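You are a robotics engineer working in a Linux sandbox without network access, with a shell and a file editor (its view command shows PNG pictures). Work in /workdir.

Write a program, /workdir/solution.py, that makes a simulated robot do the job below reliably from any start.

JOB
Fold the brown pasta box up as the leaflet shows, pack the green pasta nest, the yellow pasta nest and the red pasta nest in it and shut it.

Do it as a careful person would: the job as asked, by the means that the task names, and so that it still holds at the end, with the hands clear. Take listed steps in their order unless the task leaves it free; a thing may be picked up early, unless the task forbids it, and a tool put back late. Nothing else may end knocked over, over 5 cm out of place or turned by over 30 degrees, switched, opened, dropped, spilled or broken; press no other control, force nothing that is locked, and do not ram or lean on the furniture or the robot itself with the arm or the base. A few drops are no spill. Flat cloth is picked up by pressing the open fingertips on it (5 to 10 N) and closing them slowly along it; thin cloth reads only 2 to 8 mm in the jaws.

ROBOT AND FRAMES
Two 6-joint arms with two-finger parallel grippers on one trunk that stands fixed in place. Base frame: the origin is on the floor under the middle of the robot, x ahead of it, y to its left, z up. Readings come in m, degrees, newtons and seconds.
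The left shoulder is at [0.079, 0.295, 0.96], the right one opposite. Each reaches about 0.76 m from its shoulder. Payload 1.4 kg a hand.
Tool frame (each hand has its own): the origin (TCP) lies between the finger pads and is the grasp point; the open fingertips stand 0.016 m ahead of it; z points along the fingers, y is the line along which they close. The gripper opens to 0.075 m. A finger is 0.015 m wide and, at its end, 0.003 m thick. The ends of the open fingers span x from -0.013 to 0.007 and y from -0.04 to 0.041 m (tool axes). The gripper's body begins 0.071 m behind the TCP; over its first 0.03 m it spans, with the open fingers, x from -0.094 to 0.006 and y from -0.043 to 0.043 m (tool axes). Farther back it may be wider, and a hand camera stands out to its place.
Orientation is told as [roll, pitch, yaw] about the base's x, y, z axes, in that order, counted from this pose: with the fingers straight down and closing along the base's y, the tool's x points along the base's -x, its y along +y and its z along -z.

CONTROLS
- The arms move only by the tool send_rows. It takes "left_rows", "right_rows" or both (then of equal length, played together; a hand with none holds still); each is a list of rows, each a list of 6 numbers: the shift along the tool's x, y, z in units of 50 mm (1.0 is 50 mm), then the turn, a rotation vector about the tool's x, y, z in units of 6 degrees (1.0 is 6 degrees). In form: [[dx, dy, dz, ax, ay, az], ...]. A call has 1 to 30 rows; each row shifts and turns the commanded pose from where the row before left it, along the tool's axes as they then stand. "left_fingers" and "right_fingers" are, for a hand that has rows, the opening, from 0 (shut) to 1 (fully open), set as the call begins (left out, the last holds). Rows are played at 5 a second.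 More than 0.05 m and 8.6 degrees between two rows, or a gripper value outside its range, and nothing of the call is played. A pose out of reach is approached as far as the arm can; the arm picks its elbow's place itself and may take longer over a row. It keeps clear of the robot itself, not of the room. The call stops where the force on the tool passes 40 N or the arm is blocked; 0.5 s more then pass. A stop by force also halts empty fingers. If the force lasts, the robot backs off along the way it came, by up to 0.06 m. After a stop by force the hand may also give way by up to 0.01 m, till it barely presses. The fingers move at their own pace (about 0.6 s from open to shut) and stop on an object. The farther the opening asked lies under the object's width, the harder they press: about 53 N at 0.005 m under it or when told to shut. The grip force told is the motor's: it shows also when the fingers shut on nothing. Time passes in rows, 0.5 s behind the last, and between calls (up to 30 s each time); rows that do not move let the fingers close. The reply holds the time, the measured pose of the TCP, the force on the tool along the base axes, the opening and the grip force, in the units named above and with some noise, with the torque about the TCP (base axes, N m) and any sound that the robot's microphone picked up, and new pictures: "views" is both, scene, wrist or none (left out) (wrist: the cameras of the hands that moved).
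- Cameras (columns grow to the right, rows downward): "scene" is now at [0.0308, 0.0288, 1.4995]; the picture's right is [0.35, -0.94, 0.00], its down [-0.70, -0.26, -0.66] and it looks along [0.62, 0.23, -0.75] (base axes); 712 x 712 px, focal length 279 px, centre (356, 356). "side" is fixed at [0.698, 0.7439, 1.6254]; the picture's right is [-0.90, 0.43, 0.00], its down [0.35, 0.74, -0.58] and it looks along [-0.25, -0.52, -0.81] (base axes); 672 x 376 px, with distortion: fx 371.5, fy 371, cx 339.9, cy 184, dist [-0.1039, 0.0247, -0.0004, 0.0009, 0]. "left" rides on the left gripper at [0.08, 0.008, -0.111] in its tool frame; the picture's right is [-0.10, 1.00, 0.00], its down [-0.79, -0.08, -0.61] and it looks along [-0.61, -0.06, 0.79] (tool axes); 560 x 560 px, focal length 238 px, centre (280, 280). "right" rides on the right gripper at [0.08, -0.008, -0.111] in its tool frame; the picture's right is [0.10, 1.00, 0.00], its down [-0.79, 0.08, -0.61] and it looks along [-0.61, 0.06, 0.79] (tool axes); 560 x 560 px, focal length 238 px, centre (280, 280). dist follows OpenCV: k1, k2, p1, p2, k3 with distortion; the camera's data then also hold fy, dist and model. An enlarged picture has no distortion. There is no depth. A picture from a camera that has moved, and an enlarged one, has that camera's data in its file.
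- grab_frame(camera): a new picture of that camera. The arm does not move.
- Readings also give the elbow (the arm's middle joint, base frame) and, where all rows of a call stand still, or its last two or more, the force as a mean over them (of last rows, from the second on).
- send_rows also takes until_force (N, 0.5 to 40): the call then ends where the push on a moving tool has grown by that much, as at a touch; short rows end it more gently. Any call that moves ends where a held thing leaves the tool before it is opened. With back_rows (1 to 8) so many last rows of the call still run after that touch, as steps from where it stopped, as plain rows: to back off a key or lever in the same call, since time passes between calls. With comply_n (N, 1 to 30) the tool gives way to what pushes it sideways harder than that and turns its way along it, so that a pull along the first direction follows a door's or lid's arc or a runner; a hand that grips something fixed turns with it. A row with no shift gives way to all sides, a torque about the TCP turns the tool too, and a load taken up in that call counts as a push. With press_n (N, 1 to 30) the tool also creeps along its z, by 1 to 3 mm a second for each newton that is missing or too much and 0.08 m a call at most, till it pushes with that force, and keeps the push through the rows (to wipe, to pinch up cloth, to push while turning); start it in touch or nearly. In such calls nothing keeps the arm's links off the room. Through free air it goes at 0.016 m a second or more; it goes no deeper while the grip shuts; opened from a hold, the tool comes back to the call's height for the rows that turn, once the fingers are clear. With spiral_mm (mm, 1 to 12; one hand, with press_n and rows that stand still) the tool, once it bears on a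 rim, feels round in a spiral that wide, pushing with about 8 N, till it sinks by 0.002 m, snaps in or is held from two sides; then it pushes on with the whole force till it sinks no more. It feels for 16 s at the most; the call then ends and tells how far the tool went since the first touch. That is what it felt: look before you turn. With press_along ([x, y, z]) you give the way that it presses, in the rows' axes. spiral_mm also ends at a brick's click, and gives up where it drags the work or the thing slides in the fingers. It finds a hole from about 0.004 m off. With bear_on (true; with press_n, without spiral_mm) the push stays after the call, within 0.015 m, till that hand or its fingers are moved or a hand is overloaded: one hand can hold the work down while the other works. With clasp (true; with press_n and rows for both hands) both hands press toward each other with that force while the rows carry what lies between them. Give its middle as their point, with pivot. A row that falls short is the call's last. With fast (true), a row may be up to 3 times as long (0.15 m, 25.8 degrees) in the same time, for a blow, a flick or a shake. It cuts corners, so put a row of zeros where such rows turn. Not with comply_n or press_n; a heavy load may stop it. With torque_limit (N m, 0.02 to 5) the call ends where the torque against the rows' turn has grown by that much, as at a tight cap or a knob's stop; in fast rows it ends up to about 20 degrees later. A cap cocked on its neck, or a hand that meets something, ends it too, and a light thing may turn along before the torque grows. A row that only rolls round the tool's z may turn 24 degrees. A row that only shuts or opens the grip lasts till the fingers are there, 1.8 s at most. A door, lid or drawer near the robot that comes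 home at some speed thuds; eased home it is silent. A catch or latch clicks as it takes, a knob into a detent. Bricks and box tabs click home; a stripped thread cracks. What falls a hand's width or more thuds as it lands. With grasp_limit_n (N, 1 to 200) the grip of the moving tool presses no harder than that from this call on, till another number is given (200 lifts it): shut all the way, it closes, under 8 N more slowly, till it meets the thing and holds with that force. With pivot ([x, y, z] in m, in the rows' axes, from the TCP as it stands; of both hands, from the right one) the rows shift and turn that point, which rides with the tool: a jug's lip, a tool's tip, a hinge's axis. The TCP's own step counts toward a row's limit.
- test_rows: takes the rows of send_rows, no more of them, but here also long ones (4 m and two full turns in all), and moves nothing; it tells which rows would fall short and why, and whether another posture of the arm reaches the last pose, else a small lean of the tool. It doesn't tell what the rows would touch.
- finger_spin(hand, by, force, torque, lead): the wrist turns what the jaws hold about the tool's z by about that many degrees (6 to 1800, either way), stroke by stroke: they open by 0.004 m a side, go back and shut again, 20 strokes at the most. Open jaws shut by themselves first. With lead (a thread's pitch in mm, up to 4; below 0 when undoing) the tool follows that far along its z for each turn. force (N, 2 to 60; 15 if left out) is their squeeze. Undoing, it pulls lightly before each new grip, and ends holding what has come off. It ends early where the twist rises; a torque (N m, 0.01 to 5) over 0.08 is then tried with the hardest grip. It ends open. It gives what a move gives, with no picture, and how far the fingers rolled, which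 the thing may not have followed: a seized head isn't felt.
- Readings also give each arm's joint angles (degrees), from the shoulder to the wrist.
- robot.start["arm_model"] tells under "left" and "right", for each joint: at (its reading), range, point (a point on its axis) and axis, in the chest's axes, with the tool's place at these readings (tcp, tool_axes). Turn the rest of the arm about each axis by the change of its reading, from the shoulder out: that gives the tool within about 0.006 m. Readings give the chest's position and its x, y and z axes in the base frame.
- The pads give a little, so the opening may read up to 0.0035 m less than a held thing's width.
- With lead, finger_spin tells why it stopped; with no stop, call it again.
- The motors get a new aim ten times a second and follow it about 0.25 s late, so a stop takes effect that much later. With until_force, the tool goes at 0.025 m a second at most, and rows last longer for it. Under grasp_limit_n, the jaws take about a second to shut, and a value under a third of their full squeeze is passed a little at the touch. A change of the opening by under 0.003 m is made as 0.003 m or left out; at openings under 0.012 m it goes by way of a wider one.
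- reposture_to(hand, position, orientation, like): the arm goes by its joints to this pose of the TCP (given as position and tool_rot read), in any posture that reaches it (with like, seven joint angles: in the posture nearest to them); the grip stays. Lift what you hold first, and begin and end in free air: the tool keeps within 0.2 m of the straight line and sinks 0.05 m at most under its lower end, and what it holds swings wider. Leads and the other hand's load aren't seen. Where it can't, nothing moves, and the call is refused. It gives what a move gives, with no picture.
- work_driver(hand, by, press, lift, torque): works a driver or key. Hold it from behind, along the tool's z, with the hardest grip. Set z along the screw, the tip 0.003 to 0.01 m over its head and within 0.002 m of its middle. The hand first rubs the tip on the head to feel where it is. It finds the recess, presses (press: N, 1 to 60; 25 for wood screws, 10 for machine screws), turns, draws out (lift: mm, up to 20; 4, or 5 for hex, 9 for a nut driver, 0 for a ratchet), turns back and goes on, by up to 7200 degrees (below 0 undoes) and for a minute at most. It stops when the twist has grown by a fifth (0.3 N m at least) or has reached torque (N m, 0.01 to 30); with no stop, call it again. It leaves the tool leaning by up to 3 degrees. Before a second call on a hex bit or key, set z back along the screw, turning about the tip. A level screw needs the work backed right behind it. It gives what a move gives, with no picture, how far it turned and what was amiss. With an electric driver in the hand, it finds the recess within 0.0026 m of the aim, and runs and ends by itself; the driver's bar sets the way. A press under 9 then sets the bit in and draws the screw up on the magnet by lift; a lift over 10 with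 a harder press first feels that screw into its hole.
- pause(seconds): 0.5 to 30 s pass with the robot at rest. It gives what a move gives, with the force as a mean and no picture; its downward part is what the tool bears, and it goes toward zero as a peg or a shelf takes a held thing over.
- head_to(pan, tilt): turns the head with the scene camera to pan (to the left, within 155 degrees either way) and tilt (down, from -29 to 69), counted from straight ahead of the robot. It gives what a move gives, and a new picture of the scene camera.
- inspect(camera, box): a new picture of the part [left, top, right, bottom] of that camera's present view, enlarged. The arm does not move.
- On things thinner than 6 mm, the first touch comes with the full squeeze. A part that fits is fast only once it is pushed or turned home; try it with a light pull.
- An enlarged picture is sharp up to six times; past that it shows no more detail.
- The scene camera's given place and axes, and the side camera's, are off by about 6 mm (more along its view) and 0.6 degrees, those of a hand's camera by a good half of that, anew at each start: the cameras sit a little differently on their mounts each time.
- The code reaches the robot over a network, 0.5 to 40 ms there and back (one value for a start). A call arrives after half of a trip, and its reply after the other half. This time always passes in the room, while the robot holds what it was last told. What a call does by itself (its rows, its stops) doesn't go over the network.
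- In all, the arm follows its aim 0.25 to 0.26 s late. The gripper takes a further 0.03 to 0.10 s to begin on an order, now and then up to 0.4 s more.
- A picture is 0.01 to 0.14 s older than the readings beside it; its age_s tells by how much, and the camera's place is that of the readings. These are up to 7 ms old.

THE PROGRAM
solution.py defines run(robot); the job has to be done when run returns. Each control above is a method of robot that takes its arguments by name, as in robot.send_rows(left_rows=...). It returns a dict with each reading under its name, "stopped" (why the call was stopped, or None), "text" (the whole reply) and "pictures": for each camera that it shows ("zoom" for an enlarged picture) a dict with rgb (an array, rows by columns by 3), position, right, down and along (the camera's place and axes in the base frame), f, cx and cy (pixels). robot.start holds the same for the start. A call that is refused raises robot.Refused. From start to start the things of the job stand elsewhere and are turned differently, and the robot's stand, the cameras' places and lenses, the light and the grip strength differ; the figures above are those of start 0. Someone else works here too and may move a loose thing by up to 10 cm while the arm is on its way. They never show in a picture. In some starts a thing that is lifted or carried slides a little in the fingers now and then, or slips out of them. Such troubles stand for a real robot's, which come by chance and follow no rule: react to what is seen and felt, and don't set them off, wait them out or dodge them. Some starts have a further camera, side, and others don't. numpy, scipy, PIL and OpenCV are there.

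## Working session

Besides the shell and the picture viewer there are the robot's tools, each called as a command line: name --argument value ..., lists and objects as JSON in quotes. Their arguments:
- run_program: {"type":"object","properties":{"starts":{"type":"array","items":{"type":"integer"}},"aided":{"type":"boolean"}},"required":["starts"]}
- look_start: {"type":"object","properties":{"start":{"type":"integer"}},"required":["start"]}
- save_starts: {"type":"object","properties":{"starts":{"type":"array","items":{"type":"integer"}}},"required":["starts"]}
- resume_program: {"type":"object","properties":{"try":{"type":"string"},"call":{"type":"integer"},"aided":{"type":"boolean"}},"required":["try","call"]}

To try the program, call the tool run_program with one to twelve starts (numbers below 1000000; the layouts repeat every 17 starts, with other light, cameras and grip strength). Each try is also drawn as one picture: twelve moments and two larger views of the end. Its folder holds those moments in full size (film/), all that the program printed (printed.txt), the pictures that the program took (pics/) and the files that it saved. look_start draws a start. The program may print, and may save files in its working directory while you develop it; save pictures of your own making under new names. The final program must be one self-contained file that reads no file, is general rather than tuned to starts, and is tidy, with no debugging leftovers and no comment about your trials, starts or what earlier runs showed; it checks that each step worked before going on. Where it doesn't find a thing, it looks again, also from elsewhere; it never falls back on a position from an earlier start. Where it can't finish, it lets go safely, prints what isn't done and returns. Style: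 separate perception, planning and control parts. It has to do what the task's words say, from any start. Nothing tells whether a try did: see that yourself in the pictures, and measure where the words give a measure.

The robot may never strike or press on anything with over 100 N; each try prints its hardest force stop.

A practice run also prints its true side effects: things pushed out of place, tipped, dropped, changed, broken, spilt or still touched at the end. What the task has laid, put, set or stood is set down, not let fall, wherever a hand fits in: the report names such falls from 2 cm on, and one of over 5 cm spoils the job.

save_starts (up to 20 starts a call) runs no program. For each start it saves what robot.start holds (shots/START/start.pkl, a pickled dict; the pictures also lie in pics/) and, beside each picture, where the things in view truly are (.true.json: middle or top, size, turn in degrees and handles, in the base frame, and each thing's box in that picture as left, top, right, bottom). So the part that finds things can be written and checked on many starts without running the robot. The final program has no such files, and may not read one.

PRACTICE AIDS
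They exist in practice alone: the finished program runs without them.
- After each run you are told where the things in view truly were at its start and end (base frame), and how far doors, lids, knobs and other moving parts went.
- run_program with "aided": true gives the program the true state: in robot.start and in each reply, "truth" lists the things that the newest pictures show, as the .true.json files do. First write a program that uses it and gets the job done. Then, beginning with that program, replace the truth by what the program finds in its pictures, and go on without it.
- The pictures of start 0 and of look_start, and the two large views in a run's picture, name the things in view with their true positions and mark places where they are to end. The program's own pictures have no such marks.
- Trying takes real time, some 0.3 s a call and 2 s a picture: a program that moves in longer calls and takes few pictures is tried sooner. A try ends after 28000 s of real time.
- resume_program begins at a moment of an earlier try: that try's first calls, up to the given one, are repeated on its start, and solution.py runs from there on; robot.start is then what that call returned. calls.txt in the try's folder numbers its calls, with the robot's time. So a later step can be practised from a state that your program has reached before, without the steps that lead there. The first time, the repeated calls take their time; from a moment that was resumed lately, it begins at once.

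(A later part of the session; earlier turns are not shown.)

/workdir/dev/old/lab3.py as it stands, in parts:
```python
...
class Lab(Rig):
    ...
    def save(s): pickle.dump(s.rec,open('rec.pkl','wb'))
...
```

View /workdir/runs/080_start102/film.png

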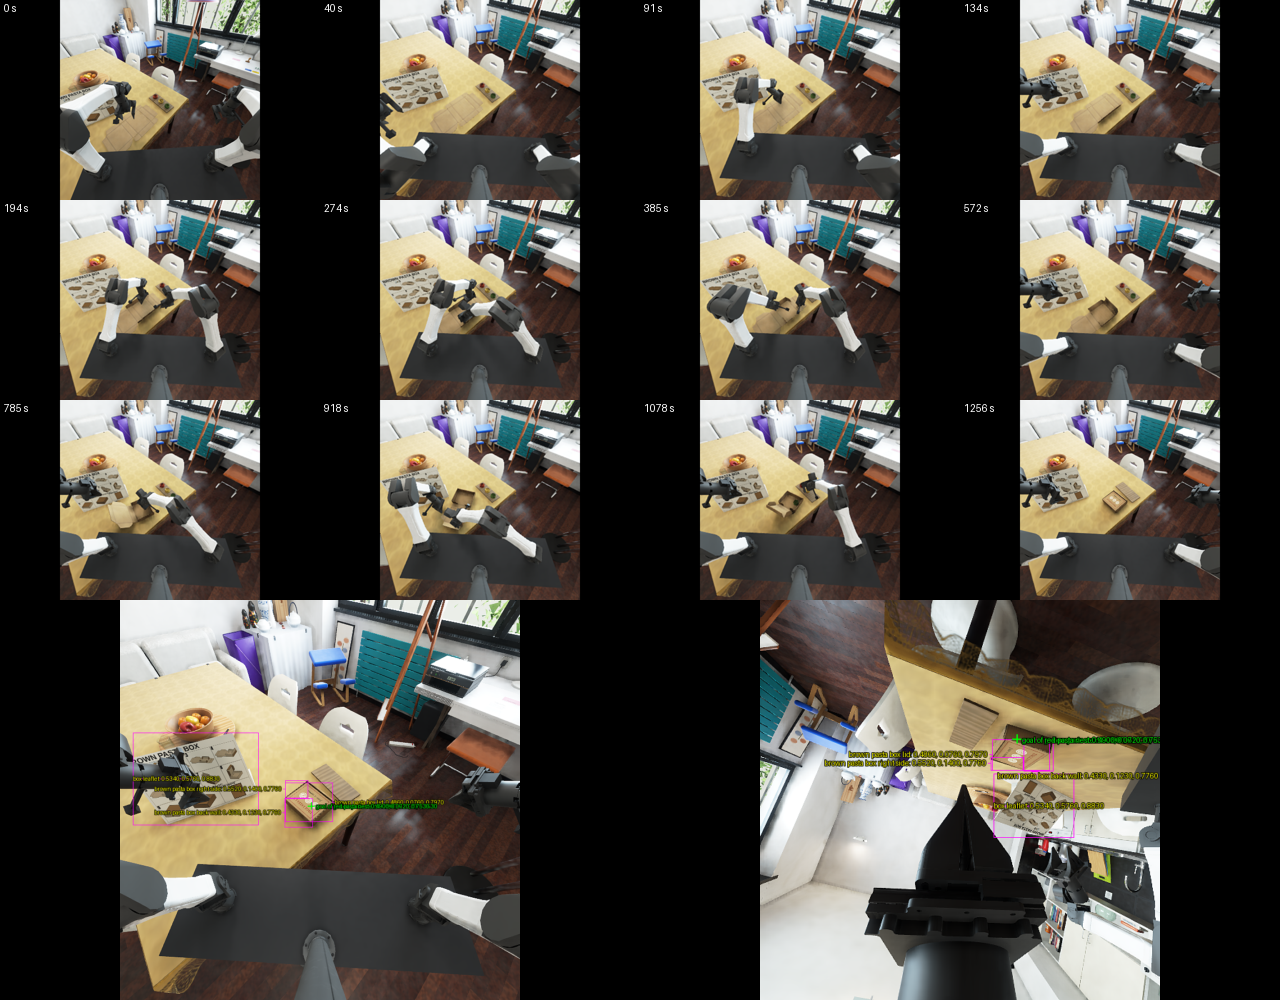

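```bash
cd /workdir && ls runs/080_start102/pics | tail -8; cat > dev/ends.py <<'EOF'
import sys, glob, os
from PIL import Image, ImageDraw
dirs = sorted(glob.glob('/workdir/runs/%s_*' % sys.argv[1]))
tiles = []
for d in dirs:
    zooms = sorted(glob.glob(d + '/pics/*zoom*.png'), key=lambda p: int(os.path.basename(p).split('_')[0]))
    row = [Image.open(p).convert('RGB') for p in zooms[-3:]]
    tile = Image.new('RGB', (750, 250))
    for i, im in enumerate(row):
        im.thumbnail((250, 250))
        tile.paste(im, (250 * i, 0))
    ImageDraw.Draw(tile).text((4, 4), os.path.basename(d), fill=(255, 0, 0))
    tiles.append(tile)
out = Image.new('RGB', (1500, 250 * ((len(tiles) + 1) // 2)))
for i, t in enumerate(tiles):
    out.paste(t, (750 * (i % 2), 250 * (i // 2)))
out.save('/tmp/ends.png')
EOF
python dev/ends.py 080
```

```text
613_right.json
613_right.png
630_zoom.json
630_zoom.png
631_zoom.json
631_zoom.png
632_zoom.json
632_zoom.png
```

View /tmp/ends.png

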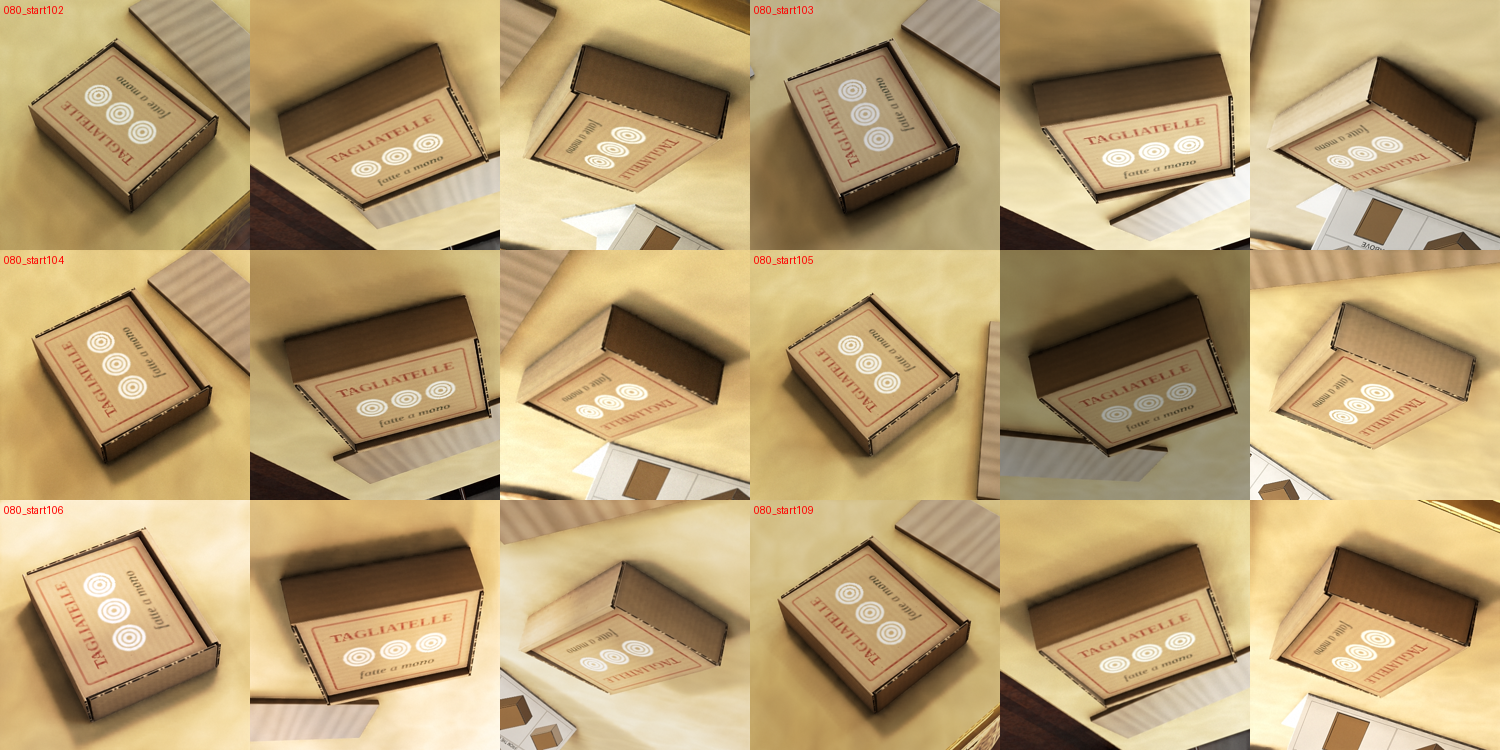

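run_program --starts '[107,108,110,111,112,113,116,118]'

```text
start 107: the program ran to its end; ended at 1130 s after 556 calls; force stops 0; side effects: none; picture: runs/081_start107/film.png
truly, at the start (base frame, m): brown pasta box middle [0.357, 0.104, 0.751], turned 45.0 degrees; green pasta nest middle [0.534, -0.176, 0.771], turned -40.0 degrees; brown pasta box inside top [0.356, 0.105, 0.753], turned 45.0 degrees; yellow pasta nest middle [0.591, -0.107, 0.771], turned 10.0 degrees; red pasta nest middle [0.648, -0.037, 0.771], turned 60.0 degrees; brown pasta box back wall middle [0.286, 0.175, 0.751], turned to -0.0 degrees (shut 90.0, open 0.0); brown pasta box left back ear middle [0.204, 0.093, 0.751], turned to 0.0 degrees (shut 90.0, open 0.0); brown pasta box left side middle [0.275, 0.022, 0.751], turned to 0.0 degrees (shut 90.0, open 0.0); brown pasta box right back ear middle [0.368, 0.257, 0.751], turned to 0.0 degrees (shut 90.0, open 0.0); brown pasta box lid middle [0.218, 0.243, 0.751], turned to 0.0 degrees (shut 90.0, open 0.0); brown pasta box right side middle [0.439, 0.186, 0.751], turned to 0.0 degrees (shut 90.0, open 0.0); brown pasta box front wall middle [0.428, 0.033, 0.751], turned to -0.0 degrees (shut 90.0, open 0.0); brown pasta box left lid wing middle [0.141, 0.171, 0.751], turned to 0.0 degrees (shut 90.0, open 0.0); brown pasta box right lid wing middle [0.29, 0.32, 0.751], turned to 0.0 degrees (shut 90.0, open 0.0); brown pasta box wall top middle [0.448, 0.014, 0.751], turned to -0.0 degrees (shut 90.0, open 0.0); brown pasta box left front ear middle [0.348, -0.05, 0.751], turned to -0.0 degrees (shut 90.0, open 0.0)
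truly, at the end (base frame, m): brown pasta box middle [0.495, 0.067, 0.751], turned 45.0 degrees; green pasta nest middle [0.466, 0.092, 0.765], turned -57.0 degrees; brown pasta box inside top [0.494, 0.069, 0.753], turned 45.0 degrees; yellow pasta nest middle [0.475, 0.022, 0.765], turned 11.0 degrees; red pasta nest middle [0.537, 0.085, 0.765], turned 99.0 degrees; box leaflet middle [0.49, 0.466, 0.883], turned -45.0 degrees; brown pasta box right back ear middle [0.489, 0.165, 0.776], turned to 89.4 degrees (shut 90.0, open 0.0); brown pasta box back wall middle [0.44, 0.122, 0.776], turned to 87.7 degrees (shut 90.0, open 0.0); brown pasta box left back ear middle [0.398, 0.073, 0.776], turned to 90.8 degrees (shut 90.0, open 0.0); brown pasta box lid middle [0.49, 0.072, 0.796], turned to 95.0 degrees (shut 90.0, open 0.0); brown pasta box right lid wing middle [0.553, 0.132, 0.778], turned to 91.6 degrees (shut 90.0, open 0.0); brown pasta box right side middle [0.56, 0.132, 0.776], turned to 89.7 degrees (shut 90.0, open 0.0)
truly, parts that move: brown pasta box back wall turns from 90 (shut) to 0 (open) degrees: -0 at the start, -0.1 to 90.6 on the way, 87.7 at the end; brown pasta box left back ear turns from 90 (shut) to 0 (open) degrees: 0 at the start, -2.7 to 159.8 on the way, 90.8 at the end; brown pasta box left side turns from 90 (shut) to 0 (open) degrees: 0 at the start, 0 to 135.8 on the way, 89.3 at the end; brown pasta box right back ear turns from 90 (shut) to 0 (open) degrees: 0 at the start, -5.1 to 154.1 on the way, 89.4 at the end; brown pasta box lid turns from 90 (shut) to 0 (open) degrees: 0 at the start, 0 to 95.1 on the way, 95 at the end; brown pasta box right side turns from 90 (shut) to 0 (open) degrees: 0 at the start, 0 to 137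 on the way, 89.7 at the end; brown pasta box front wall turns from 90 (shut) to 0 (open) degrees: -0 at the start, -3 to 93.4 on the way, 89.5 at the end; brown pasta box left lid wing turns from 90 (shut) to 0 (open) degrees: 0 at the start, 0 to 162.1 on the way, 93.8 at the end
The nests are packed and the box is shut.

start 108: the program ran to its end; ended at 1189 s after 557 calls; force stops 0; side effects: none; picture: runs/081_start108/film.png
truly, at the start (base frame, m): brown pasta box middle [0.428, 0.104, 0.751], turned 45.0 degrees; green pasta nest middle [0.578, -0.204, 0.771], turned -48.0 degrees; brown pasta box inside top [0.426, 0.106, 0.753], turned 45.0 degrees; yellow pasta nest middle [0.644, -0.143, 0.771], turned 2.0 degrees; red pasta nest middle [0.711, -0.083, 0.771], turned 52.0 degrees; brown pasta box left back ear middle [0.275, 0.093, 0.751], turned to 0.0 degrees (shut 90.0, open 0.0); brown pasta box back wall middle [0.356, 0.176, 0.751], turned to -0.0 degrees (shut 90.0, open 0.0); brown pasta box left side middle [0.346, 0.023, 0.751], turned to 0.0 degrees (shut 90.0, open 0.0); brown pasta box left lid wing middle [0.212, 0.171, 0.751], turned to 0.0 degrees (shut 90.0, open 0.0); brown pasta box lid middle [0.289, 0.243, 0.751], turned to 0.0 degrees (shut 90.0, open 0.0); brown pasta box right back ear middle [0.438, 0.257, 0.751], turned to 0.0 degrees (shut 90.0, open 0.0); brown pasta box left front ear middle [0.418, -0.05, 0.751], turned to -0.0 degrees (shut 90.0, open 0.0); brown pasta box front wall middle [0.499, 0.033, 0.751], turned to -0.0 degrees (shut 90.0, open 0.0); brown pasta box lid flap middle [0.224, 0.307, 0.751], turned to 0.0 degrees (shut 90.0, open 0.0); brown pasta box right lid wing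 middle [0.361, 0.32, 0.751], turned to 0.0 degrees (shut 90.0, open 0.0); brown pasta box right side middle [0.509, 0.186, 0.751], turned to 0.0 degrees (shut 90.0, open 0.0)
truly, at the end (base frame, m): brown pasta box middle [0.499, 0.06, 0.751], turned 45.0 degrees; green pasta nest middle [0.542, 0.078, 0.765], turned -48.0 degrees; brown pasta box inside top [0.498, 0.061, 0.753], turned 45.0 degrees; yellow pasta nest middle [0.473, 0.085, 0.765], turned 2.0 degrees; red pasta nest middle [0.48, 0.013, 0.765], turned 51.0 degrees; box leaflet middle [0.501, 0.494, 0.883], turned -40.0 degrees; brown pasta box right back ear middle [0.493, 0.157, 0.776], turned to 90.9 degrees (shut 90.0, open 0.0); brown pasta box back wall middle [0.444, 0.115, 0.776], turned to 87.6 degrees (shut 90.0, open 0.0); brown pasta box left back ear middle [0.402, 0.066, 0.775], turned to 91.1 degrees (shut 90.0, open 0.0)
truly, parts that move: brown pasta box left back ear turns from 90 (shut) to 0 (open) degrees: 0 at the start, -3.3 to 161.5 on the way, 91.1 at the end; brown pasta box back wall turns from 90 (shut) to 0 (open) degrees: -0 at the start, -0.1 to 90.7 on the way, 87.6 at the end; brown pasta box left side turns from 90 (shut) to 0 (open) degrees: 0 at the start, 0 to 136.1 on the way, 90.2 at the end; brown pasta box left lid wing turns from 90 (shut) to 0 (open) degrees: 0 at the start, 0 to 165.4 on the way, 95.7 at the end; brown pasta box lid turns from 90 (shut) to 0 (open) degrees: 0 at the start, -0.1 to 94.1 on the way, 94.1 at the end; brown pasta box right back ear turns from 90 (shut) to 0 (open) degrees: 0 at the start, -6.1 to 166.2 on the way, 90.9 at the end; brown pasta box left front ear turns from 90 (shut) to 0 (open) degrees: -0 at the start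, -3.3 to 137 on the way, 89.6 at the end; brown pasta box front wall turns from 90 (shut) to 0 (open) degrees: -0 at the start, -0 to 93.6 on the way, 89.5 at the end
The nests are packed and the box is shut.

start 110: the program ran to its end; ended at 1162 s after 550 calls; force stops 0; side effects: none; picture: runs/081_start110/film.png
truly, at the start (base frame, m): brown pasta box middle [0.428, 0.034, 0.751], turned 45.0 degrees; green pasta nest middle [0.547, -0.277, 0.771], turned -42.0 degrees; brown pasta box inside top [0.426, 0.035, 0.753], turned 45.0 degrees; yellow pasta nest middle [0.607, -0.21, 0.771], turned 8.0 degrees; red pasta nest middle [0.668, -0.144, 0.771], turned 58.0 degrees; brown pasta box back wall middle [0.356, 0.105, 0.751], turned to -0.0 degrees (shut 90.0, open 0.0); brown pasta box lid middle [0.289, 0.172, 0.751], turned to 0.0 degrees (shut 90.0, open 0.0); brown pasta box left back ear middle [0.275, 0.023, 0.751], turned to 0.0 degrees (shut 90.0, open 0.0); brown pasta box left lid wing middle [0.212, 0.1, 0.751], turned to 0.0 degrees (shut 90.0, open 0.0); brown pasta box left side middle [0.346, -0.048, 0.751], turned to 0.0 degrees (shut 90.0, open 0.0); brown pasta box right back ear middle [0.438, 0.186, 0.751], turned to 0.0 degrees (shut 90.0, open 0.0); brown pasta box right lid wing middle [0.361, 0.249, 0.751], turned to 0.0 degrees (shut 90.0, open 0.0); brown pasta box lid flap middle [0.224, 0.237, 0.751], turned to 0.0 degrees (shut 90.0, open 0.0); brown pasta box left front ear middle [0.418, -0.121, 0.751], turned to -0.0 degrees (shut 90.0, open 0.0); brown pasta box right side middle [0.509, 0.115, 0.751], turned to 0.0 degrees (shut 90.0, open 0.0); brown pasta box front wall middle [0.499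, -0.038, 0.751], turned to -0.0 degrees (shut 90.0, open 0.0)
truly, at the end (base frame, m): brown pasta box middle [0.495, 0.041, 0.751], turned 44.0 degrees; green pasta nest middle [0.534, 0.057, 0.765], turned -43.0 degrees; brown pasta box inside top [0.493, 0.043, 0.753], turned 44.0 degrees; yellow pasta nest middle [0.472, -0.005, 0.765], turned 7.0 degrees; red pasta nest middle [0.464, 0.068, 0.765], turned 60.0 degrees; box leaflet middle [0.588, 0.386, 0.883], turned -58.0 degrees; brown pasta box right back ear middle [0.49, 0.138, 0.776], turned to 91.3 degrees (shut 90.0, open 0.0); brown pasta box back wall middle [0.441, 0.097, 0.776], turned to 88.3 degrees (shut 90.0, open 0.0); pasta board middle [0.607, -0.21, 0.754], turned -42.0 degrees; brown pasta box left back ear middle [0.398, 0.049, 0.776], turned to 91.1 degrees (shut 90.0, open 0.0)
truly, parts that move: brown pasta box back wall turns from 90 (shut) to 0 (open) degrees: -0 at the start, -0.2 to 90.8 on the way, 88.3 at the end; brown pasta box lid turns from 90 (shut) to 0 (open) degrees: 0 at the start, 0 to 94.7 on the way, 94.3 at the end; brown pasta box left back ear turns from 90 (shut) to 0 (open) degrees: 0 at the start, 0 to 167 on the way, 91.1 at the end; brown pasta box left lid wing turns from 90 (shut) to 0 (open) degrees: 0 at the start, 0 to 162 on the way, 93.7 at the end; brown pasta box left side turns from 90 (shut) to 0 (open) degrees: 0 at the start, 0 to 128.7 on the way, 89 at the end; brown pasta box right back ear turns from 90 (shut) to 0 (open) degrees: 0 at the start, -4.4 to 164.1 on the way, 91.3 at the end; brown pasta box right lid wing turns from 90 (shut) to 0 (open) degrees: 0 at the start, 0 to 159.2 on the way, 91.2 at the end; brown pasta box lid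 flap turns from 90 (shut) to 0 (open) degrees: 0 at the start, 0 to 112.4 on the way, 85.5 at the end
The nests are packed and the box is shut.

start 111: the program ran to its end; ended at 1286 s after 616 calls; force stops 0; side effects: none; picture: runs/081_start111/film.png
truly, at the start (base frame, m): brown pasta box middle [0.392, 0.069, 0.751], turned 45.0 degrees; green pasta nest middle [0.655, -0.325, 0.771], turned 47.0 degrees; brown pasta box inside top [0.391, 0.07, 0.753], turned 45.0 degrees; yellow pasta nest middle [0.589, -0.264, 0.771], turned 97.0 degrees; red pasta nest middle [0.523, -0.202, 0.771], turned 147.0 degrees; brown pasta box left back ear middle [0.24, 0.058, 0.751], turned to 0.0 degrees (shut 90.0, open 0.0); brown pasta box left side middle [0.31, -0.013, 0.751], turned to 0.0 degrees (shut 90.0, open 0.0); brown pasta box back wall middle [0.321, 0.14, 0.751], turned to -0.0 degrees (shut 90.0, open 0.0); brown pasta box left lid wing middle [0.177, 0.135, 0.751], turned to 0.0 degrees (shut 90.0, open 0.0); brown pasta box left front ear middle [0.383, -0.085, 0.751], turned to -0.0 degrees (shut 90.0, open 0.0); brown pasta box lid middle [0.253, 0.208, 0.751], turned to 0.0 degrees (shut 90.0, open 0.0); brown pasta box front wall middle [0.464, -0.002, 0.751], turned to -0.0 degrees (shut 90.0, open 0.0); brown pasta box wall top middle [0.483, -0.022, 0.751], turned to -0.0 degrees (shut 90.0, open 0.0); brown pasta box right back ear middle [0.403, 0.221, 0.751], turned to 0.0 degrees (shut 90.0, open 0.0); brown pasta box right side middle [0.474, 0.151, 0.751], turned to 0.0 degrees (shut 90.0, open 0.0); brown pasta box inner wall middle [0.502, -0.041, 0.751], turned to 0.0 degrees (shut 90.0, open 0.0)
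truly, at the end (base frame, m): brown pasta box middle [0.401, 0.035, 0.751], turned 19.0 degrees; green pasta nest middle [0.448, 0.034, 0.765], turned 46.0 degrees; brown pasta box inside top [0.4, 0.037, 0.753], turned 19.0 degrees; yellow pasta nest middle [0.385, 0.071, 0.765], turned 97.0 degrees; red pasta nest middle [0.362, 0.002, 0.765], turned 147.0 degrees; box leaflet middle [0.505, 0.453, 0.883], turned -38.0 degrees; brown pasta box back wall middle [0.375, 0.109, 0.776], turned to 87.6 degrees (shut 90.0, open 0.0); brown pasta box right back ear middle [0.438, 0.126, 0.776], turned to 90.1 degrees (shut 90.0, open 0.0); brown pasta box left back ear middle [0.316, 0.083, 0.776], turned to 89.5 degrees (shut 90.0, open 0.0); pasta board middle [0.589, -0.264, 0.754], turned 47.0 degrees; brown pasta box left front ear middle [0.367, -0.055, 0.776], turned to 89.6 degrees (shut 90.0, open 0.0); brown pasta box wall top middle [0.425, -0.034, 0.8], turned to 80.7 degrees (shut 90.0, open 0.0); brown pasta box lid middle [0.399, 0.042, 0.796], turned to 95.0 degrees (shut 90.0, open 0.0)
truly, parts that move: brown pasta box left back ear turns from 90 (shut) to 0 (open) degrees: 0 at the start, -3 to 155.2 on the way, 89.5 at the end; brown pasta box left side turns from 90 (shut) to 0 (open) degrees: 0 at the start, 0 to 135.9 on the way, 89.3 at the end; brown pasta box back wall turns from 90 (shut) to 0 (open) degrees: -0 at the start, -0.1 to 90.6 on the way, 87.6 at the end; brown pasta box left lid wing turns from 90 (shut) to 0 (open) degrees: 0 at the start, 0 to 158.2 on the way, 91.4 at the end; brown pasta box left front ear turns from 90 (shut) to 0 (open) degrees: -0 at the start, -3 to 137.4 on the way, 89.6 at the end; brown pasta box lid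 turns from 90 (shut) to 0 (open) degrees: 0 at the start, 0 to 95 on the way, 95 at the end; brown pasta box front wall turns from 90 (shut) to 0 (open) degrees: -0 at the start, -0 to 94.5 on the way, 89.5 at the end; brown pasta box wall top turns from 90 (shut) to 0 (open) degrees: -0 at the start, -0 to 98.4 on the way, 80.7 at the end
The nests are packed and the box is shut.

start 112: the program ran to its end; ended at 1153 s after 542 calls; force stops 0; side effects: none; picture: runs/081_start112/film.png
truly, at the start (base frame, m): brown pasta box middle [0.463, 0.069, 0.751], turned 45.0 degrees; green pasta nest middle [0.593, -0.255, 0.771], turned -46.0 degrees; brown pasta box inside top [0.462, 0.07, 0.753], turned 45.0 degrees; yellow pasta nest middle [0.658, -0.192, 0.771], turned 4.0 degrees; red pasta nest middle [0.723, -0.13, 0.771], turned 54.0 degrees; brown pasta box left back ear middle [0.31, 0.058, 0.751], turned to 0.0 degrees (shut 90.0, open 0.0); brown pasta box left lid wing middle [0.248, 0.135, 0.751], turned to 0.0 degrees (shut 90.0, open 0.0); brown pasta box left front ear middle [0.454, -0.085, 0.751], turned to -0.0 degrees (shut 90.0, open 0.0); brown pasta box left side middle [0.381, -0.013, 0.751], turned to 0.0 degrees (shut 90.0, open 0.0); brown pasta box lid middle [0.324, 0.208, 0.751], turned to 0.0 degrees (shut 90.0, open 0.0); brown pasta box back wall middle [0.392, 0.14, 0.751], turned to -0.0 degrees (shut 90.0, open 0.0); brown pasta box lid flap middle [0.26, 0.272, 0.751], turned to 0.0 degrees (shut 90.0, open 0.0); brown pasta box front wall middle [0.534, -0.002, 0.751], turned to -0.0 degrees (shut 90.0, open 0.0); brown pasta box wall top middle [0.554, -0.022, 0.751], turned to -0.0 degrees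 (shut 90.0, open 0.0); brown pasta box inner wall middle [0.573, -0.041, 0.751], turned to 0.0 degrees (shut 90.0, open 0.0); brown pasta box right lid wing middle [0.396, 0.284, 0.751], turned to 0.0 degrees (shut 90.0, open 0.0)
truly, at the end (base frame, m): brown pasta box middle [0.503, 0.074, 0.751], turned 44.0 degrees; green pasta nest middle [0.479, 0.027, 0.765], turned -59.0 degrees; brown pasta box inside top [0.502, 0.076, 0.753], turned 44.0 degrees; yellow pasta nest middle [0.476, 0.101, 0.765], turned -8.0 degrees; red pasta nest middle [0.548, 0.094, 0.765], turned 41.0 degrees; box leaflet middle [0.574, 0.435, 0.883], turned -43.0 degrees; brown pasta box right back ear middle [0.498, 0.172, 0.776], turned to 91.1 degrees (shut 90.0, open 0.0); brown pasta box back wall middle [0.449, 0.13, 0.776], turned to 87.7 degrees (shut 90.0, open 0.0); brown pasta box left back ear middle [0.406, 0.081, 0.776], turned to 91.7 degrees (shut 90.0, open 0.0); brown pasta box lid middle [0.498, 0.079, 0.797], turned to 94.4 degrees (shut 90.0, open 0.0); brown pasta box right lid wing middle [0.562, 0.138, 0.778], turned to 89.8 degrees (shut 90.0, open 0.0)
truly, parts that move: brown pasta box left back ear turns from 90 (shut) to 0 (open) degrees: 0 at the start, -3 to 159.4 on the way, 91.7 at the end; brown pasta box left lid wing turns from 90 (shut) to 0 (open) degrees: 0 at the start, 0 to 162.7 on the way, 94.1 at the end; brown pasta box left front ear turns from 90 (shut) to 0 (open) degrees: -0 at the start, -3 to 137.7 on the way, 89.6 at the end; brown pasta box left side turns from 90 (shut) to 0 (open) degrees: 0 at the start, 0 to 135.9 on the way, 89.6 at the end; brown pasta box lid turns from 90 (shut) to 0 (open) degrees: 0 at the start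, 0 to 94.8 on the way, 94.4 at the end; brown pasta box back wall turns from 90 (shut) to 0 (open) degrees: -0 at the start, -0.1 to 90.7 on the way, 87.7 at the end; brown pasta box lid flap turns from 90 (shut) to 0 (open) degrees: 0 at the start, 0 to 113.6 on the way, 85.4 at the end; brown pasta box front wall turns from 90 (shut) to 0 (open) degrees: -0 at the start, -0 to 94.4 on the way, 89.5 at the end
The nests are packed and the box is shut.

start 113: the program ran to its end; ended at 1166 s after 539 calls; force stops 0; side effects: none; picture: runs/081_start113/film.png
truly, at the start (base frame, m): brown pasta box middle [0.476, 0.171, 0.751], turned 0.0 degrees; green pasta nest middle [0.417, -0.15, 0.771], turned -93.0 degrees; brown pasta box inside top [0.476, 0.173, 0.753], turned 0.0 degrees; yellow pasta nest middle [0.507, -0.155, 0.771], turned -43.0 degrees; red pasta nest middle [0.597, -0.161, 0.771], turned 7.0 degrees; brown pasta box left side middle [0.36, 0.171, 0.751], turned to 0.0 degrees (shut 90.0, open 0.0); brown pasta box left front ear middle [0.36, 0.069, 0.751], turned to -0.0 degrees (shut 90.0, open 0.0); brown pasta box left back ear middle [0.361, 0.272, 0.751], turned to 0.0 degrees (shut 90.0, open 0.0); brown pasta box front wall middle [0.476, 0.071, 0.751], turned to -0.0 degrees (shut 90.0, open 0.0); brown pasta box wall top middle [0.476, 0.043, 0.751], turned to -0.0 degrees (shut 90.0, open 0.0); brown pasta box inner wall middle [0.476, 0.016, 0.751], turned to 0.0 degrees (shut 90.0, open 0.0); brown pasta box back wall middle [0.476, 0.272, 0.751], turned to -0.0 degrees (shut 90.0, open 0.0); brown pasta box left lid wing middle [0.371, 0.371, 0.751], turned to 0.0 degrees (shut 90.0, open 0.0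); brown pasta box lid middle [0.476, 0.368, 0.751], turned to 0.0 degrees (shut 90.0, open 0.0); brown pasta box right side middle [0.592, 0.171, 0.751], turned to 0.0 degrees (shut 90.0, open 0.0); brown pasta box right front ear middle [0.592, 0.069, 0.751], turned to -0.0 degrees (shut 90.0, open 0.0)
truly, at the end (base frame, m): brown pasta box middle [0.504, 0.092, 0.751], turned 42.0 degrees; green pasta nest middle [0.549, 0.106, 0.765], turned -94.0 degrees; brown pasta box inside top [0.503, 0.093, 0.753], turned 42.0 degrees; yellow pasta nest middle [0.477, 0.12, 0.765], turned -43.0 degrees; red pasta nest middle [0.481, 0.048, 0.765], turned 6.0 degrees; brown pasta box right back ear middle [0.503, 0.19, 0.776], turned to 90.1 degrees (shut 90.0, open 0.0); brown pasta box back wall middle [0.452, 0.15, 0.776], turned to 87.8 degrees (shut 90.0, open 0.0); brown pasta box left back ear middle [0.407, 0.103, 0.776], turned to 89.9 degrees (shut 90.0, open 0.0); pasta board middle [0.507, -0.155, 0.754], turned -93.0 degrees; brown pasta box lid middle [0.5, 0.097, 0.796], turned to 94.9 degrees (shut 90.0, open 0.0); brown pasta box right lid wing middle [0.566, 0.155, 0.778], turned to 88.0 degrees (shut 90.0, open 0.0); brown pasta box right side middle [0.572, 0.154, 0.776], turned to 89.7 degrees (shut 90.0, open 0.0)
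truly, parts that move: brown pasta box left side turns from 90 (shut) to 0 (open) degrees: 0 at the start, 0 to 135.2 on the way, 89.1 at the end; brown pasta box left front ear turns from 90 (shut) to 0 (open) degrees: -0 at the start, -1.8 to 132.9 on the way, 89.6 at the end; brown pasta box left back ear turns from 90 (shut) to 0 (open) degrees: 0 at the start, -1.7 to 162.8 on the way, 89.9 at the end; brown pasta box front wall turns from 90 (shut) to 0 (open) degrees: -0 at the start, -0 to 93.9 on the way, 89.5 at the end; brown pasta box wall top turns from 90 (shut) to 0 (open) degrees: -0 at the start, -0 to 98.4 on the way, 80.1 at the end; brown pasta box inner wall turns from 90 (shut) to 0 (open) degrees: 0 at the start, -0.5 to 108.8 on the way, 98.9 at the end; brown pasta box back wall turns from 90 (shut) to 0 (open) degrees: -0 at the start, -0.1 to 90.6 on the way, 87.8 at the end; brown pasta box left lid wing turns from 90 (shut) to 0 (open) degrees: 0 at the start, 0 to 168 on the way, 96.3 at the end
The nests are packed and the box is shut.

start 116: the program ran to its end; ended at 1151 s after 526 calls; force stops 0; side effects: none; picture: runs/081_start116/film.png
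truly, at the start (base frame, m): brown pasta box middle [0.286, 0.175, 0.751], turned 45.0 degrees; green pasta nest middle [0.429, -0.101, 0.771], turned -59.0 degrees; brown pasta box inside top [0.285, 0.176, 0.753], turned 45.0 degrees; yellow pasta nest middle [0.506, -0.055, 0.771], turned -9.0 degrees; red pasta nest middle [0.583, -0.008, 0.771], turned 41.0 degrees; brown pasta box left front ear middle [0.277, 0.021, 0.751], turned to -0.0 degrees (shut 90.0, open 0.0); brown pasta box inner wall middle [0.396, 0.065, 0.751], turned to 0.0 degrees (shut 90.0, open 0.0); pasta board middle [0.506, -0.055, 0.754], turned -59.0 degrees; brown pasta box front wall middle [0.357, 0.104, 0.751], turned to -0.0 degrees (shut 90.0, open 0.0); brown pasta box wall top middle [0.377, 0.084, 0.751], turned to -0.0 degrees (shut 90.0, open 0.0); brown pasta box left side middle [0.204, 0.093, 0.751], turned to 0.0 degrees (shut 90.0, open 0.0); brown pasta box back wall middle [0.215, 0.246, 0.751], turned to -0.0 degrees (shut 90.0, open 0.0); brown pasta box right side middle [0.368, 0.257, 0.751], turned to 0.0 degrees (shut 90.0, open 0.0); brown pasta box right front ear middle [0.44, 0.184, 0.751], turned to -0.0 degrees (shut 90.0, open 0.0); brown pasta box left back ear middle [0.134, 0.164, 0.751], turned to 0.0 degrees (shut 90.0, open 0.0); brown pasta box right back ear middle [0.297, 0.327, 0.751], turned to 0.0 degrees (shut 90.0, open 0.0)
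truly, at the end (base frame, m): brown pasta box middle [0.696, 0.33, 0.751], turned 96.0 degrees; green pasta nest middle [0.54, 0.129, 0.762], turned -80.0 degrees; brown pasta box inside top [0.694, 0.33, 0.753], turned 96.0 degrees; yellow pasta nest middle [0.506, -0.055, 0.771], turned -9.0 degrees; red pasta nest middle [0.583, -0.008, 0.771], turned 41.0 degrees; brown pasta box lid flap middle [0.476, 0.307, 0.895], turned to 50.7 degrees (shut 90.0, open 0.0); box leaflet middle [0.38, 0.573, 0.883], turned -40.0 degrees; brown pasta box right lid wing middle [0.529, 0.4, 0.844], turned to 90.2 degrees (shut 90.0, open 0.0); brown pasta box lid middle [0.528, 0.313, 0.828], turned to 4.8 degrees (shut 90.0, open 0.0); brown pasta box left lid wing middle [0.547, 0.228, 0.844], turned to 92.3 degrees (shut 90.0, open 0.0); brown pasta box right back ear middle [0.616, 0.387, 0.776], turned to 88.9 degrees (shut 90.0, open 0.0); brown pasta box back wall middle [0.601, 0.32, 0.766], turned to 36.9 degrees (shut 90.0, open 0.0); brown pasta box left back ear middle [0.63, 0.258, 0.776], turned to 90.4 degrees (shut 90.0, open 0.0)
truly, parts that move: brown pasta box left front ear turns from 90 (shut) to 0 (open) degrees: -0 at the start, -2.8 to 134.5 on the way, 89.6 at the end; brown pasta box inner wall turns from 90 (shut) to 0 (open) degrees: 0 at the start, -0.7 to 110.8 on the way, 97.9 at the end; brown pasta box front wall turns from 90 (shut) to 0 (open) degrees: -0 at the start, -0 to 93.8 on the way, 89.5 at the end; brown pasta box wall top turns from 90 (shut) to 0 (open) degrees: -0 at the start, -0 to 100.6 on the way, 81.2 at the end; brown pasta box left side turns from 90 (shut) to 0 (open) degrees: 0 at the start, 0 to 135.8 on the way,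 89.2 at the end; brown pasta box back wall turns from 90 (shut) to 0 (open) degrees: -0 at the start, -0.1 to 90.5 on the way, 36.9 at the end; brown pasta box right side turns from 90 (shut) to 0 (open) degrees: 0 at the start, 0 to 135.7 on the way, 89.5 at the end; brown pasta box right front ear turns from 90 (shut) to 0 (open) degrees: -0 at the start, -2.5 to 136.1 on the way, 89.6 at the end
Stopped, as the arms cannot get at it. Not done: packing the green nest, packing the yellow nest, packing the red nest, shutting the lid

start 118: the program ran to its end; ended at 1115 s after 511 calls; force stops 0; side effects: none; picture: runs/081_start118/film.png
truly, at the start (base frame, m): brown pasta box middle [0.428, 0.175, 0.751], turned 45.0 degrees; green pasta nest middle [0.597, -0.133, 0.771], turned -42.0 degrees; brown pasta box inside top [0.426, 0.176, 0.753], turned 45.0 degrees; yellow pasta nest middle [0.657, -0.066, 0.771], turned 8.0 degrees; red pasta nest middle [0.717, 0.001, 0.771], turned 58.0 degrees; brown pasta box left back ear middle [0.275, 0.164, 0.751], turned to 0.0 degrees (shut 90.0, open 0.0); brown pasta box left side middle [0.346, 0.093, 0.751], turned to 0.0 degrees (shut 90.0, open 0.0); brown pasta box back wall middle [0.356, 0.246, 0.751], turned to -0.0 degrees (shut 90.0, open 0.0); brown pasta box left lid wing middle [0.212, 0.241, 0.751], turned to 0.0 degrees (shut 90.0, open 0.0); brown pasta box lid middle [0.289, 0.314, 0.751], turned to 0.0 degrees (shut 90.0, open 0.0); brown pasta box left front ear middle [0.418, 0.021, 0.751], turned to -0.0 degrees (shut 90.0, open 0.0); brown pasta box front wall middle [0.499, 0.104, 0.751], turned to -0.0 degrees (shut 90.0, open 0.0); brown pasta box right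 back ear middle [0.438, 0.328, 0.751], turned to 0.0 degrees (shut 90.0, open 0.0); brown pasta box lid flap middle [0.224, 0.378, 0.751], turned to 0.0 degrees (shut 90.0, open 0.0); brown pasta box right side middle [0.509, 0.257, 0.751], turned to 0.0 degrees (shut 90.0, open 0.0); brown pasta box wall top middle [0.518, 0.084, 0.751], turned to -0.0 degrees (shut 90.0, open 0.0)
truly, at the end (base frame, m): brown pasta box middle [0.479, 0.065, 0.751], turned 44.0 degrees; green pasta nest middle [0.459, 0.018, 0.765], turned -45.0 degrees; brown pasta box inside top [0.478, 0.066, 0.753], turned 44.0 degrees; yellow pasta nest middle [0.455, 0.091, 0.765], turned 6.0 degrees; red pasta nest middle [0.524, 0.083, 0.765], turned 52.0 degrees; box leaflet middle [0.523, 0.543, 0.883], turned -41.0 degrees; brown pasta box right back ear middle [0.474, 0.162, 0.776], turned to 89.9 degrees (shut 90.0, open 0.0); brown pasta box back wall middle [0.425, 0.12, 0.776], turned to 87.5 degrees (shut 90.0, open 0.0); brown pasta box left back ear middle [0.381, 0.072, 0.776], turned to 90.2 degrees (shut 90.0, open 0.0); brown pasta box lid middle [0.474, 0.07, 0.798], turned to 93.9 degrees (shut 90.0, open 0.0); brown pasta box right lid wing middle [0.538, 0.128, 0.779], turned to 91.3 degrees (shut 90.0, open 0.0); brown pasta box right side middle [0.544, 0.128, 0.776], turned to 89.7 degrees (shut 90.0, open 0.0)
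truly, parts that move: brown pasta box left back ear turns from 90 (shut) to 0 (open) degrees: 0 at the start, -2.5 to 162.2 on the way, 90.2 at the end; brown pasta box left side turns from 90 (shut) to 0 (open) degrees: 0 at the start, 0 to 135.7 on the way, 89.5 at the end; brown pasta box back wall turns from 90 (shut) to 0 (open) degrees: -0 at the start, -0.1 to 90.7 on the way, 87.5 at the end; brown pasta box left lid wing turns from 90 (shut) to 0 (open) degrees: 0 at the start, 0 to 159.2 on the way, 92 at the end; brown pasta box lid turns from 90 (shut) to 0 (open) degrees: 0 at the start, 0 to 94.6 on the way, 93.9 at the end; brown pasta box left front ear turns from 90 (shut) to 0 (open) degrees: -0 at the start, -2.5 to 139.6 on the way, 89.6 at the end; brown pasta box front wall turns from 90 (shut) to 0 (open) degrees: -0 at the start, -0 to 94.1 on the way, 89.5 at the end; brown pasta box right back ear turns from 90 (shut) to 0 (open) degrees: 0 at the start, -5.2 to 155.3 on the way, 89.9 at the end
The nests are packed and the box is shut.
```

View /workdir/runs/081_start116/film.png

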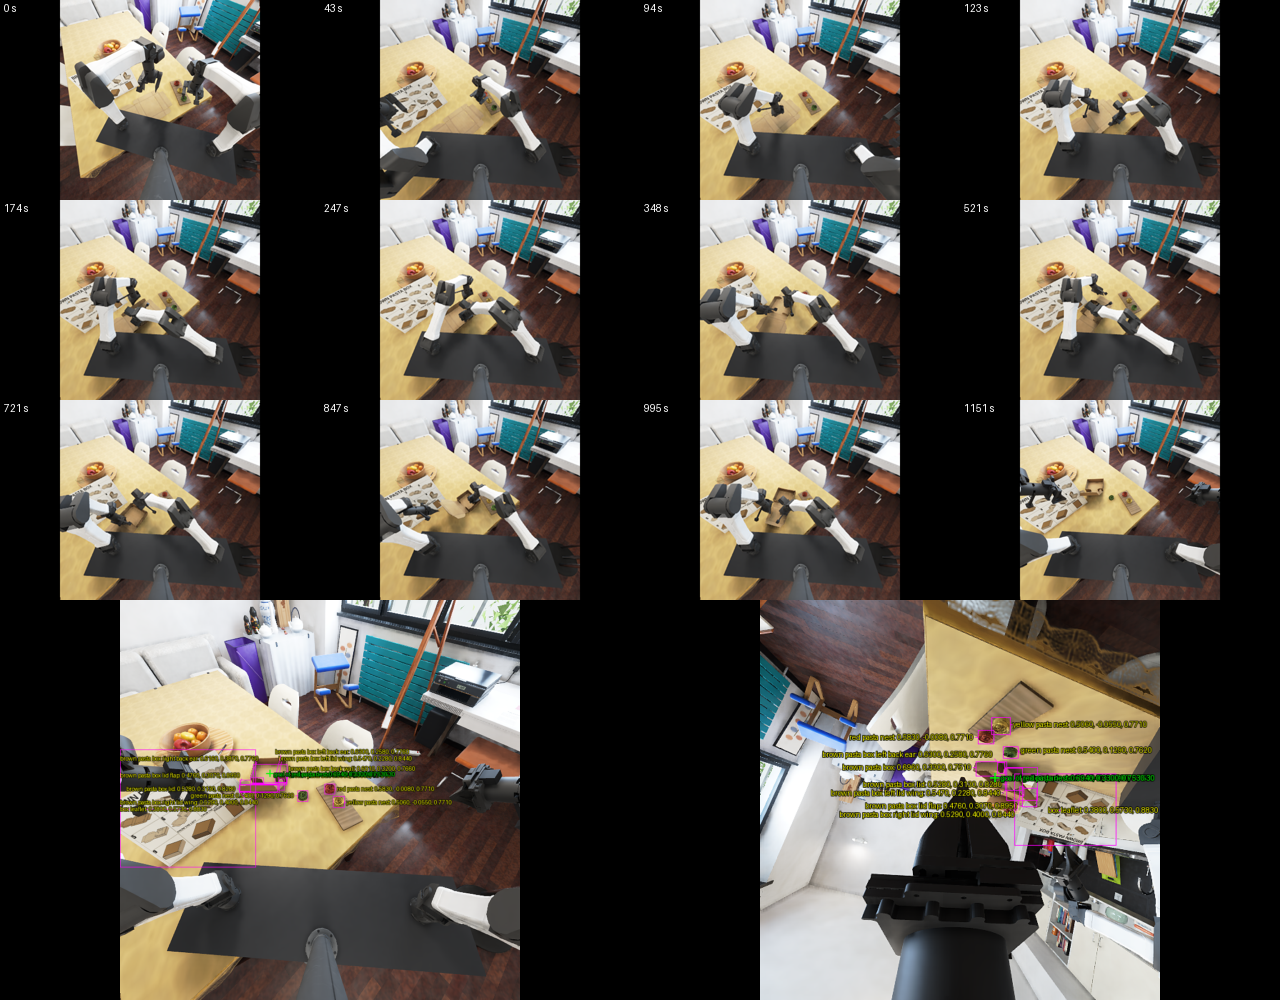

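```bash
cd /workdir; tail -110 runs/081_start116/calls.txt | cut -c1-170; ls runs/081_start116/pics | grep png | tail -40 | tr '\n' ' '
```

```text
417 905.7 s send_rows
418 908.9 s send_rows
419 908.9 s inspect
420 909.6 s inspect
421 910.0 s inspect
422 913.6 s send_rows
423 913.7 s inspect
424 916.5 s send_rows
425 920.8 s send_rows
426 922.8 s send_rows
427 925.7 s send_rows
428 927.2 s send_rows
429 929.0 s send_rows
430 931.1 s send_rows
431 937.0 s send_rows
432 937.9 s send_rows
433 941.6 s send_rows
434 943.4 s send_rows
435 944.1 s send_rows
436 945.1 s send_rows
437 948.0 s send_rows
438 952.6 s pause
439 954.1 s send_rows
440 955.7 s send_rows
441 960.1 s send_rows
442 960.1 s inspect
443 960.8 s inspect
444 961.2 s inspect
445 968.2 s send_rows
446 968.2 s inspect
447 972.6 s send_rows
448 975.1 s send_rows
449 976.7 s send_rows
450 978.6 s send_rows
451 980.6 s send_rows
452 982.1 s send_rows
453 983.6 s send_rows
454 985.0 s send_rows
455 985.9 s send_rows
456 988.9 s send_rows
457 990.4 s send_rows
458 991.2 s send_rows
459 992.1 s send_rows
460 994.6 s send_rows
461 999.2 s pause
462 1000.7 s send_rows
463 1003.1 s send_rows
464 1007.9 s send_rows
465 1007.9 s inspect
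466 1008.6 s inspect
467 1009.1 s inspect
468 1015.6 s send_rows
469 1015.7 s inspect
470 1019.4 s send_rows
471 1025.2 s send_rows
472 1026.2 s send_rows
473 1028.9 s send_rows
474 1030.5 s send_rows
475 1032.5 s send_rows
476 1039.2 s send_rows
477 1040.0 s send_rows
478 1040.0 s inspect
479 1040.7 s inspect
480 1041.1 s inspect
481 1051.5 s send_rows
482 1051.5 s inspect
483 1053.0 s send_rows
484 1057.2 s send_rows
485 1059.9 s send_rows
486 1061.7 s send_rows
487 1063.0 s send_rows
488 1066.5 s send_rows
489 1066.5 s inspect
490 1067.2 s inspect
491 1067.6 s inspect
492 1071.7 s send_rows
493 1071.7 s inspect
494 1073.8 s send_rows
495 1078.7 s send_rows
496 1079.6 s send_rows
497 1086.1 s send_rows
498 1089.1 s send_rows
499 1093.6 s pause
500 1097.7 s send_rows
501 1099.1 s send_rows
502 1105.0 s send_rows
503 1105.0 s inspect
504 1106.0 s inspect
505 1106.6 s inspect
506 1113.4 s send_rows
507 1113.5 s grab_frame
508 1115.8 s send_rows
509 1119.5 s send_rows
510 1124.1 s send_rows
511 1126.8 s send_rows
512 1128.4 s send_rows
513 1129.7 s send_rows
514 1132.9 s send_rows
515 1132.9 s inspect
516 1133.9 s inspect
517 1134.6 s inspect
518 1135.3 s inspect
519 1137.5 s inspect
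520 1138.2 s inspect
521 1138.8 s inspect
522 1144.9 s inspect
523 1148.8 s inspect
524 1149.6 s inspect
525 1150.2 s inspect
526 1151.0 s inspect
456_zoom.png 457_zoom.png 458_zoom.png 461_zoom.png 468_zoom.png 469_zoom.png 470_zoom.png 472_zoom.png 492_zoom.png 493_zoom.png 494_zoom.png 496_zoom.png 516_zoom.png 517_zoom.png 518_zoom.png 520_zoom.png 529_zoom.png 530_zoom.png 531_zoom.png 534_zoom.png 541_zoom.png 542_zoom.png 543_zoom.png 545_zoom.png 555_zoom.png 556_zoom.png 557_zoom.png 560_left.png 568_zoom.png 569_zoom.png 570_zoom.png 571_zoom.png 572_zoom.png 573_zoom.png 574_zoom.png 575_zoom.png 576_zoom.png 577_zoom.png 578_zoom.png 579_zoom.png 
```

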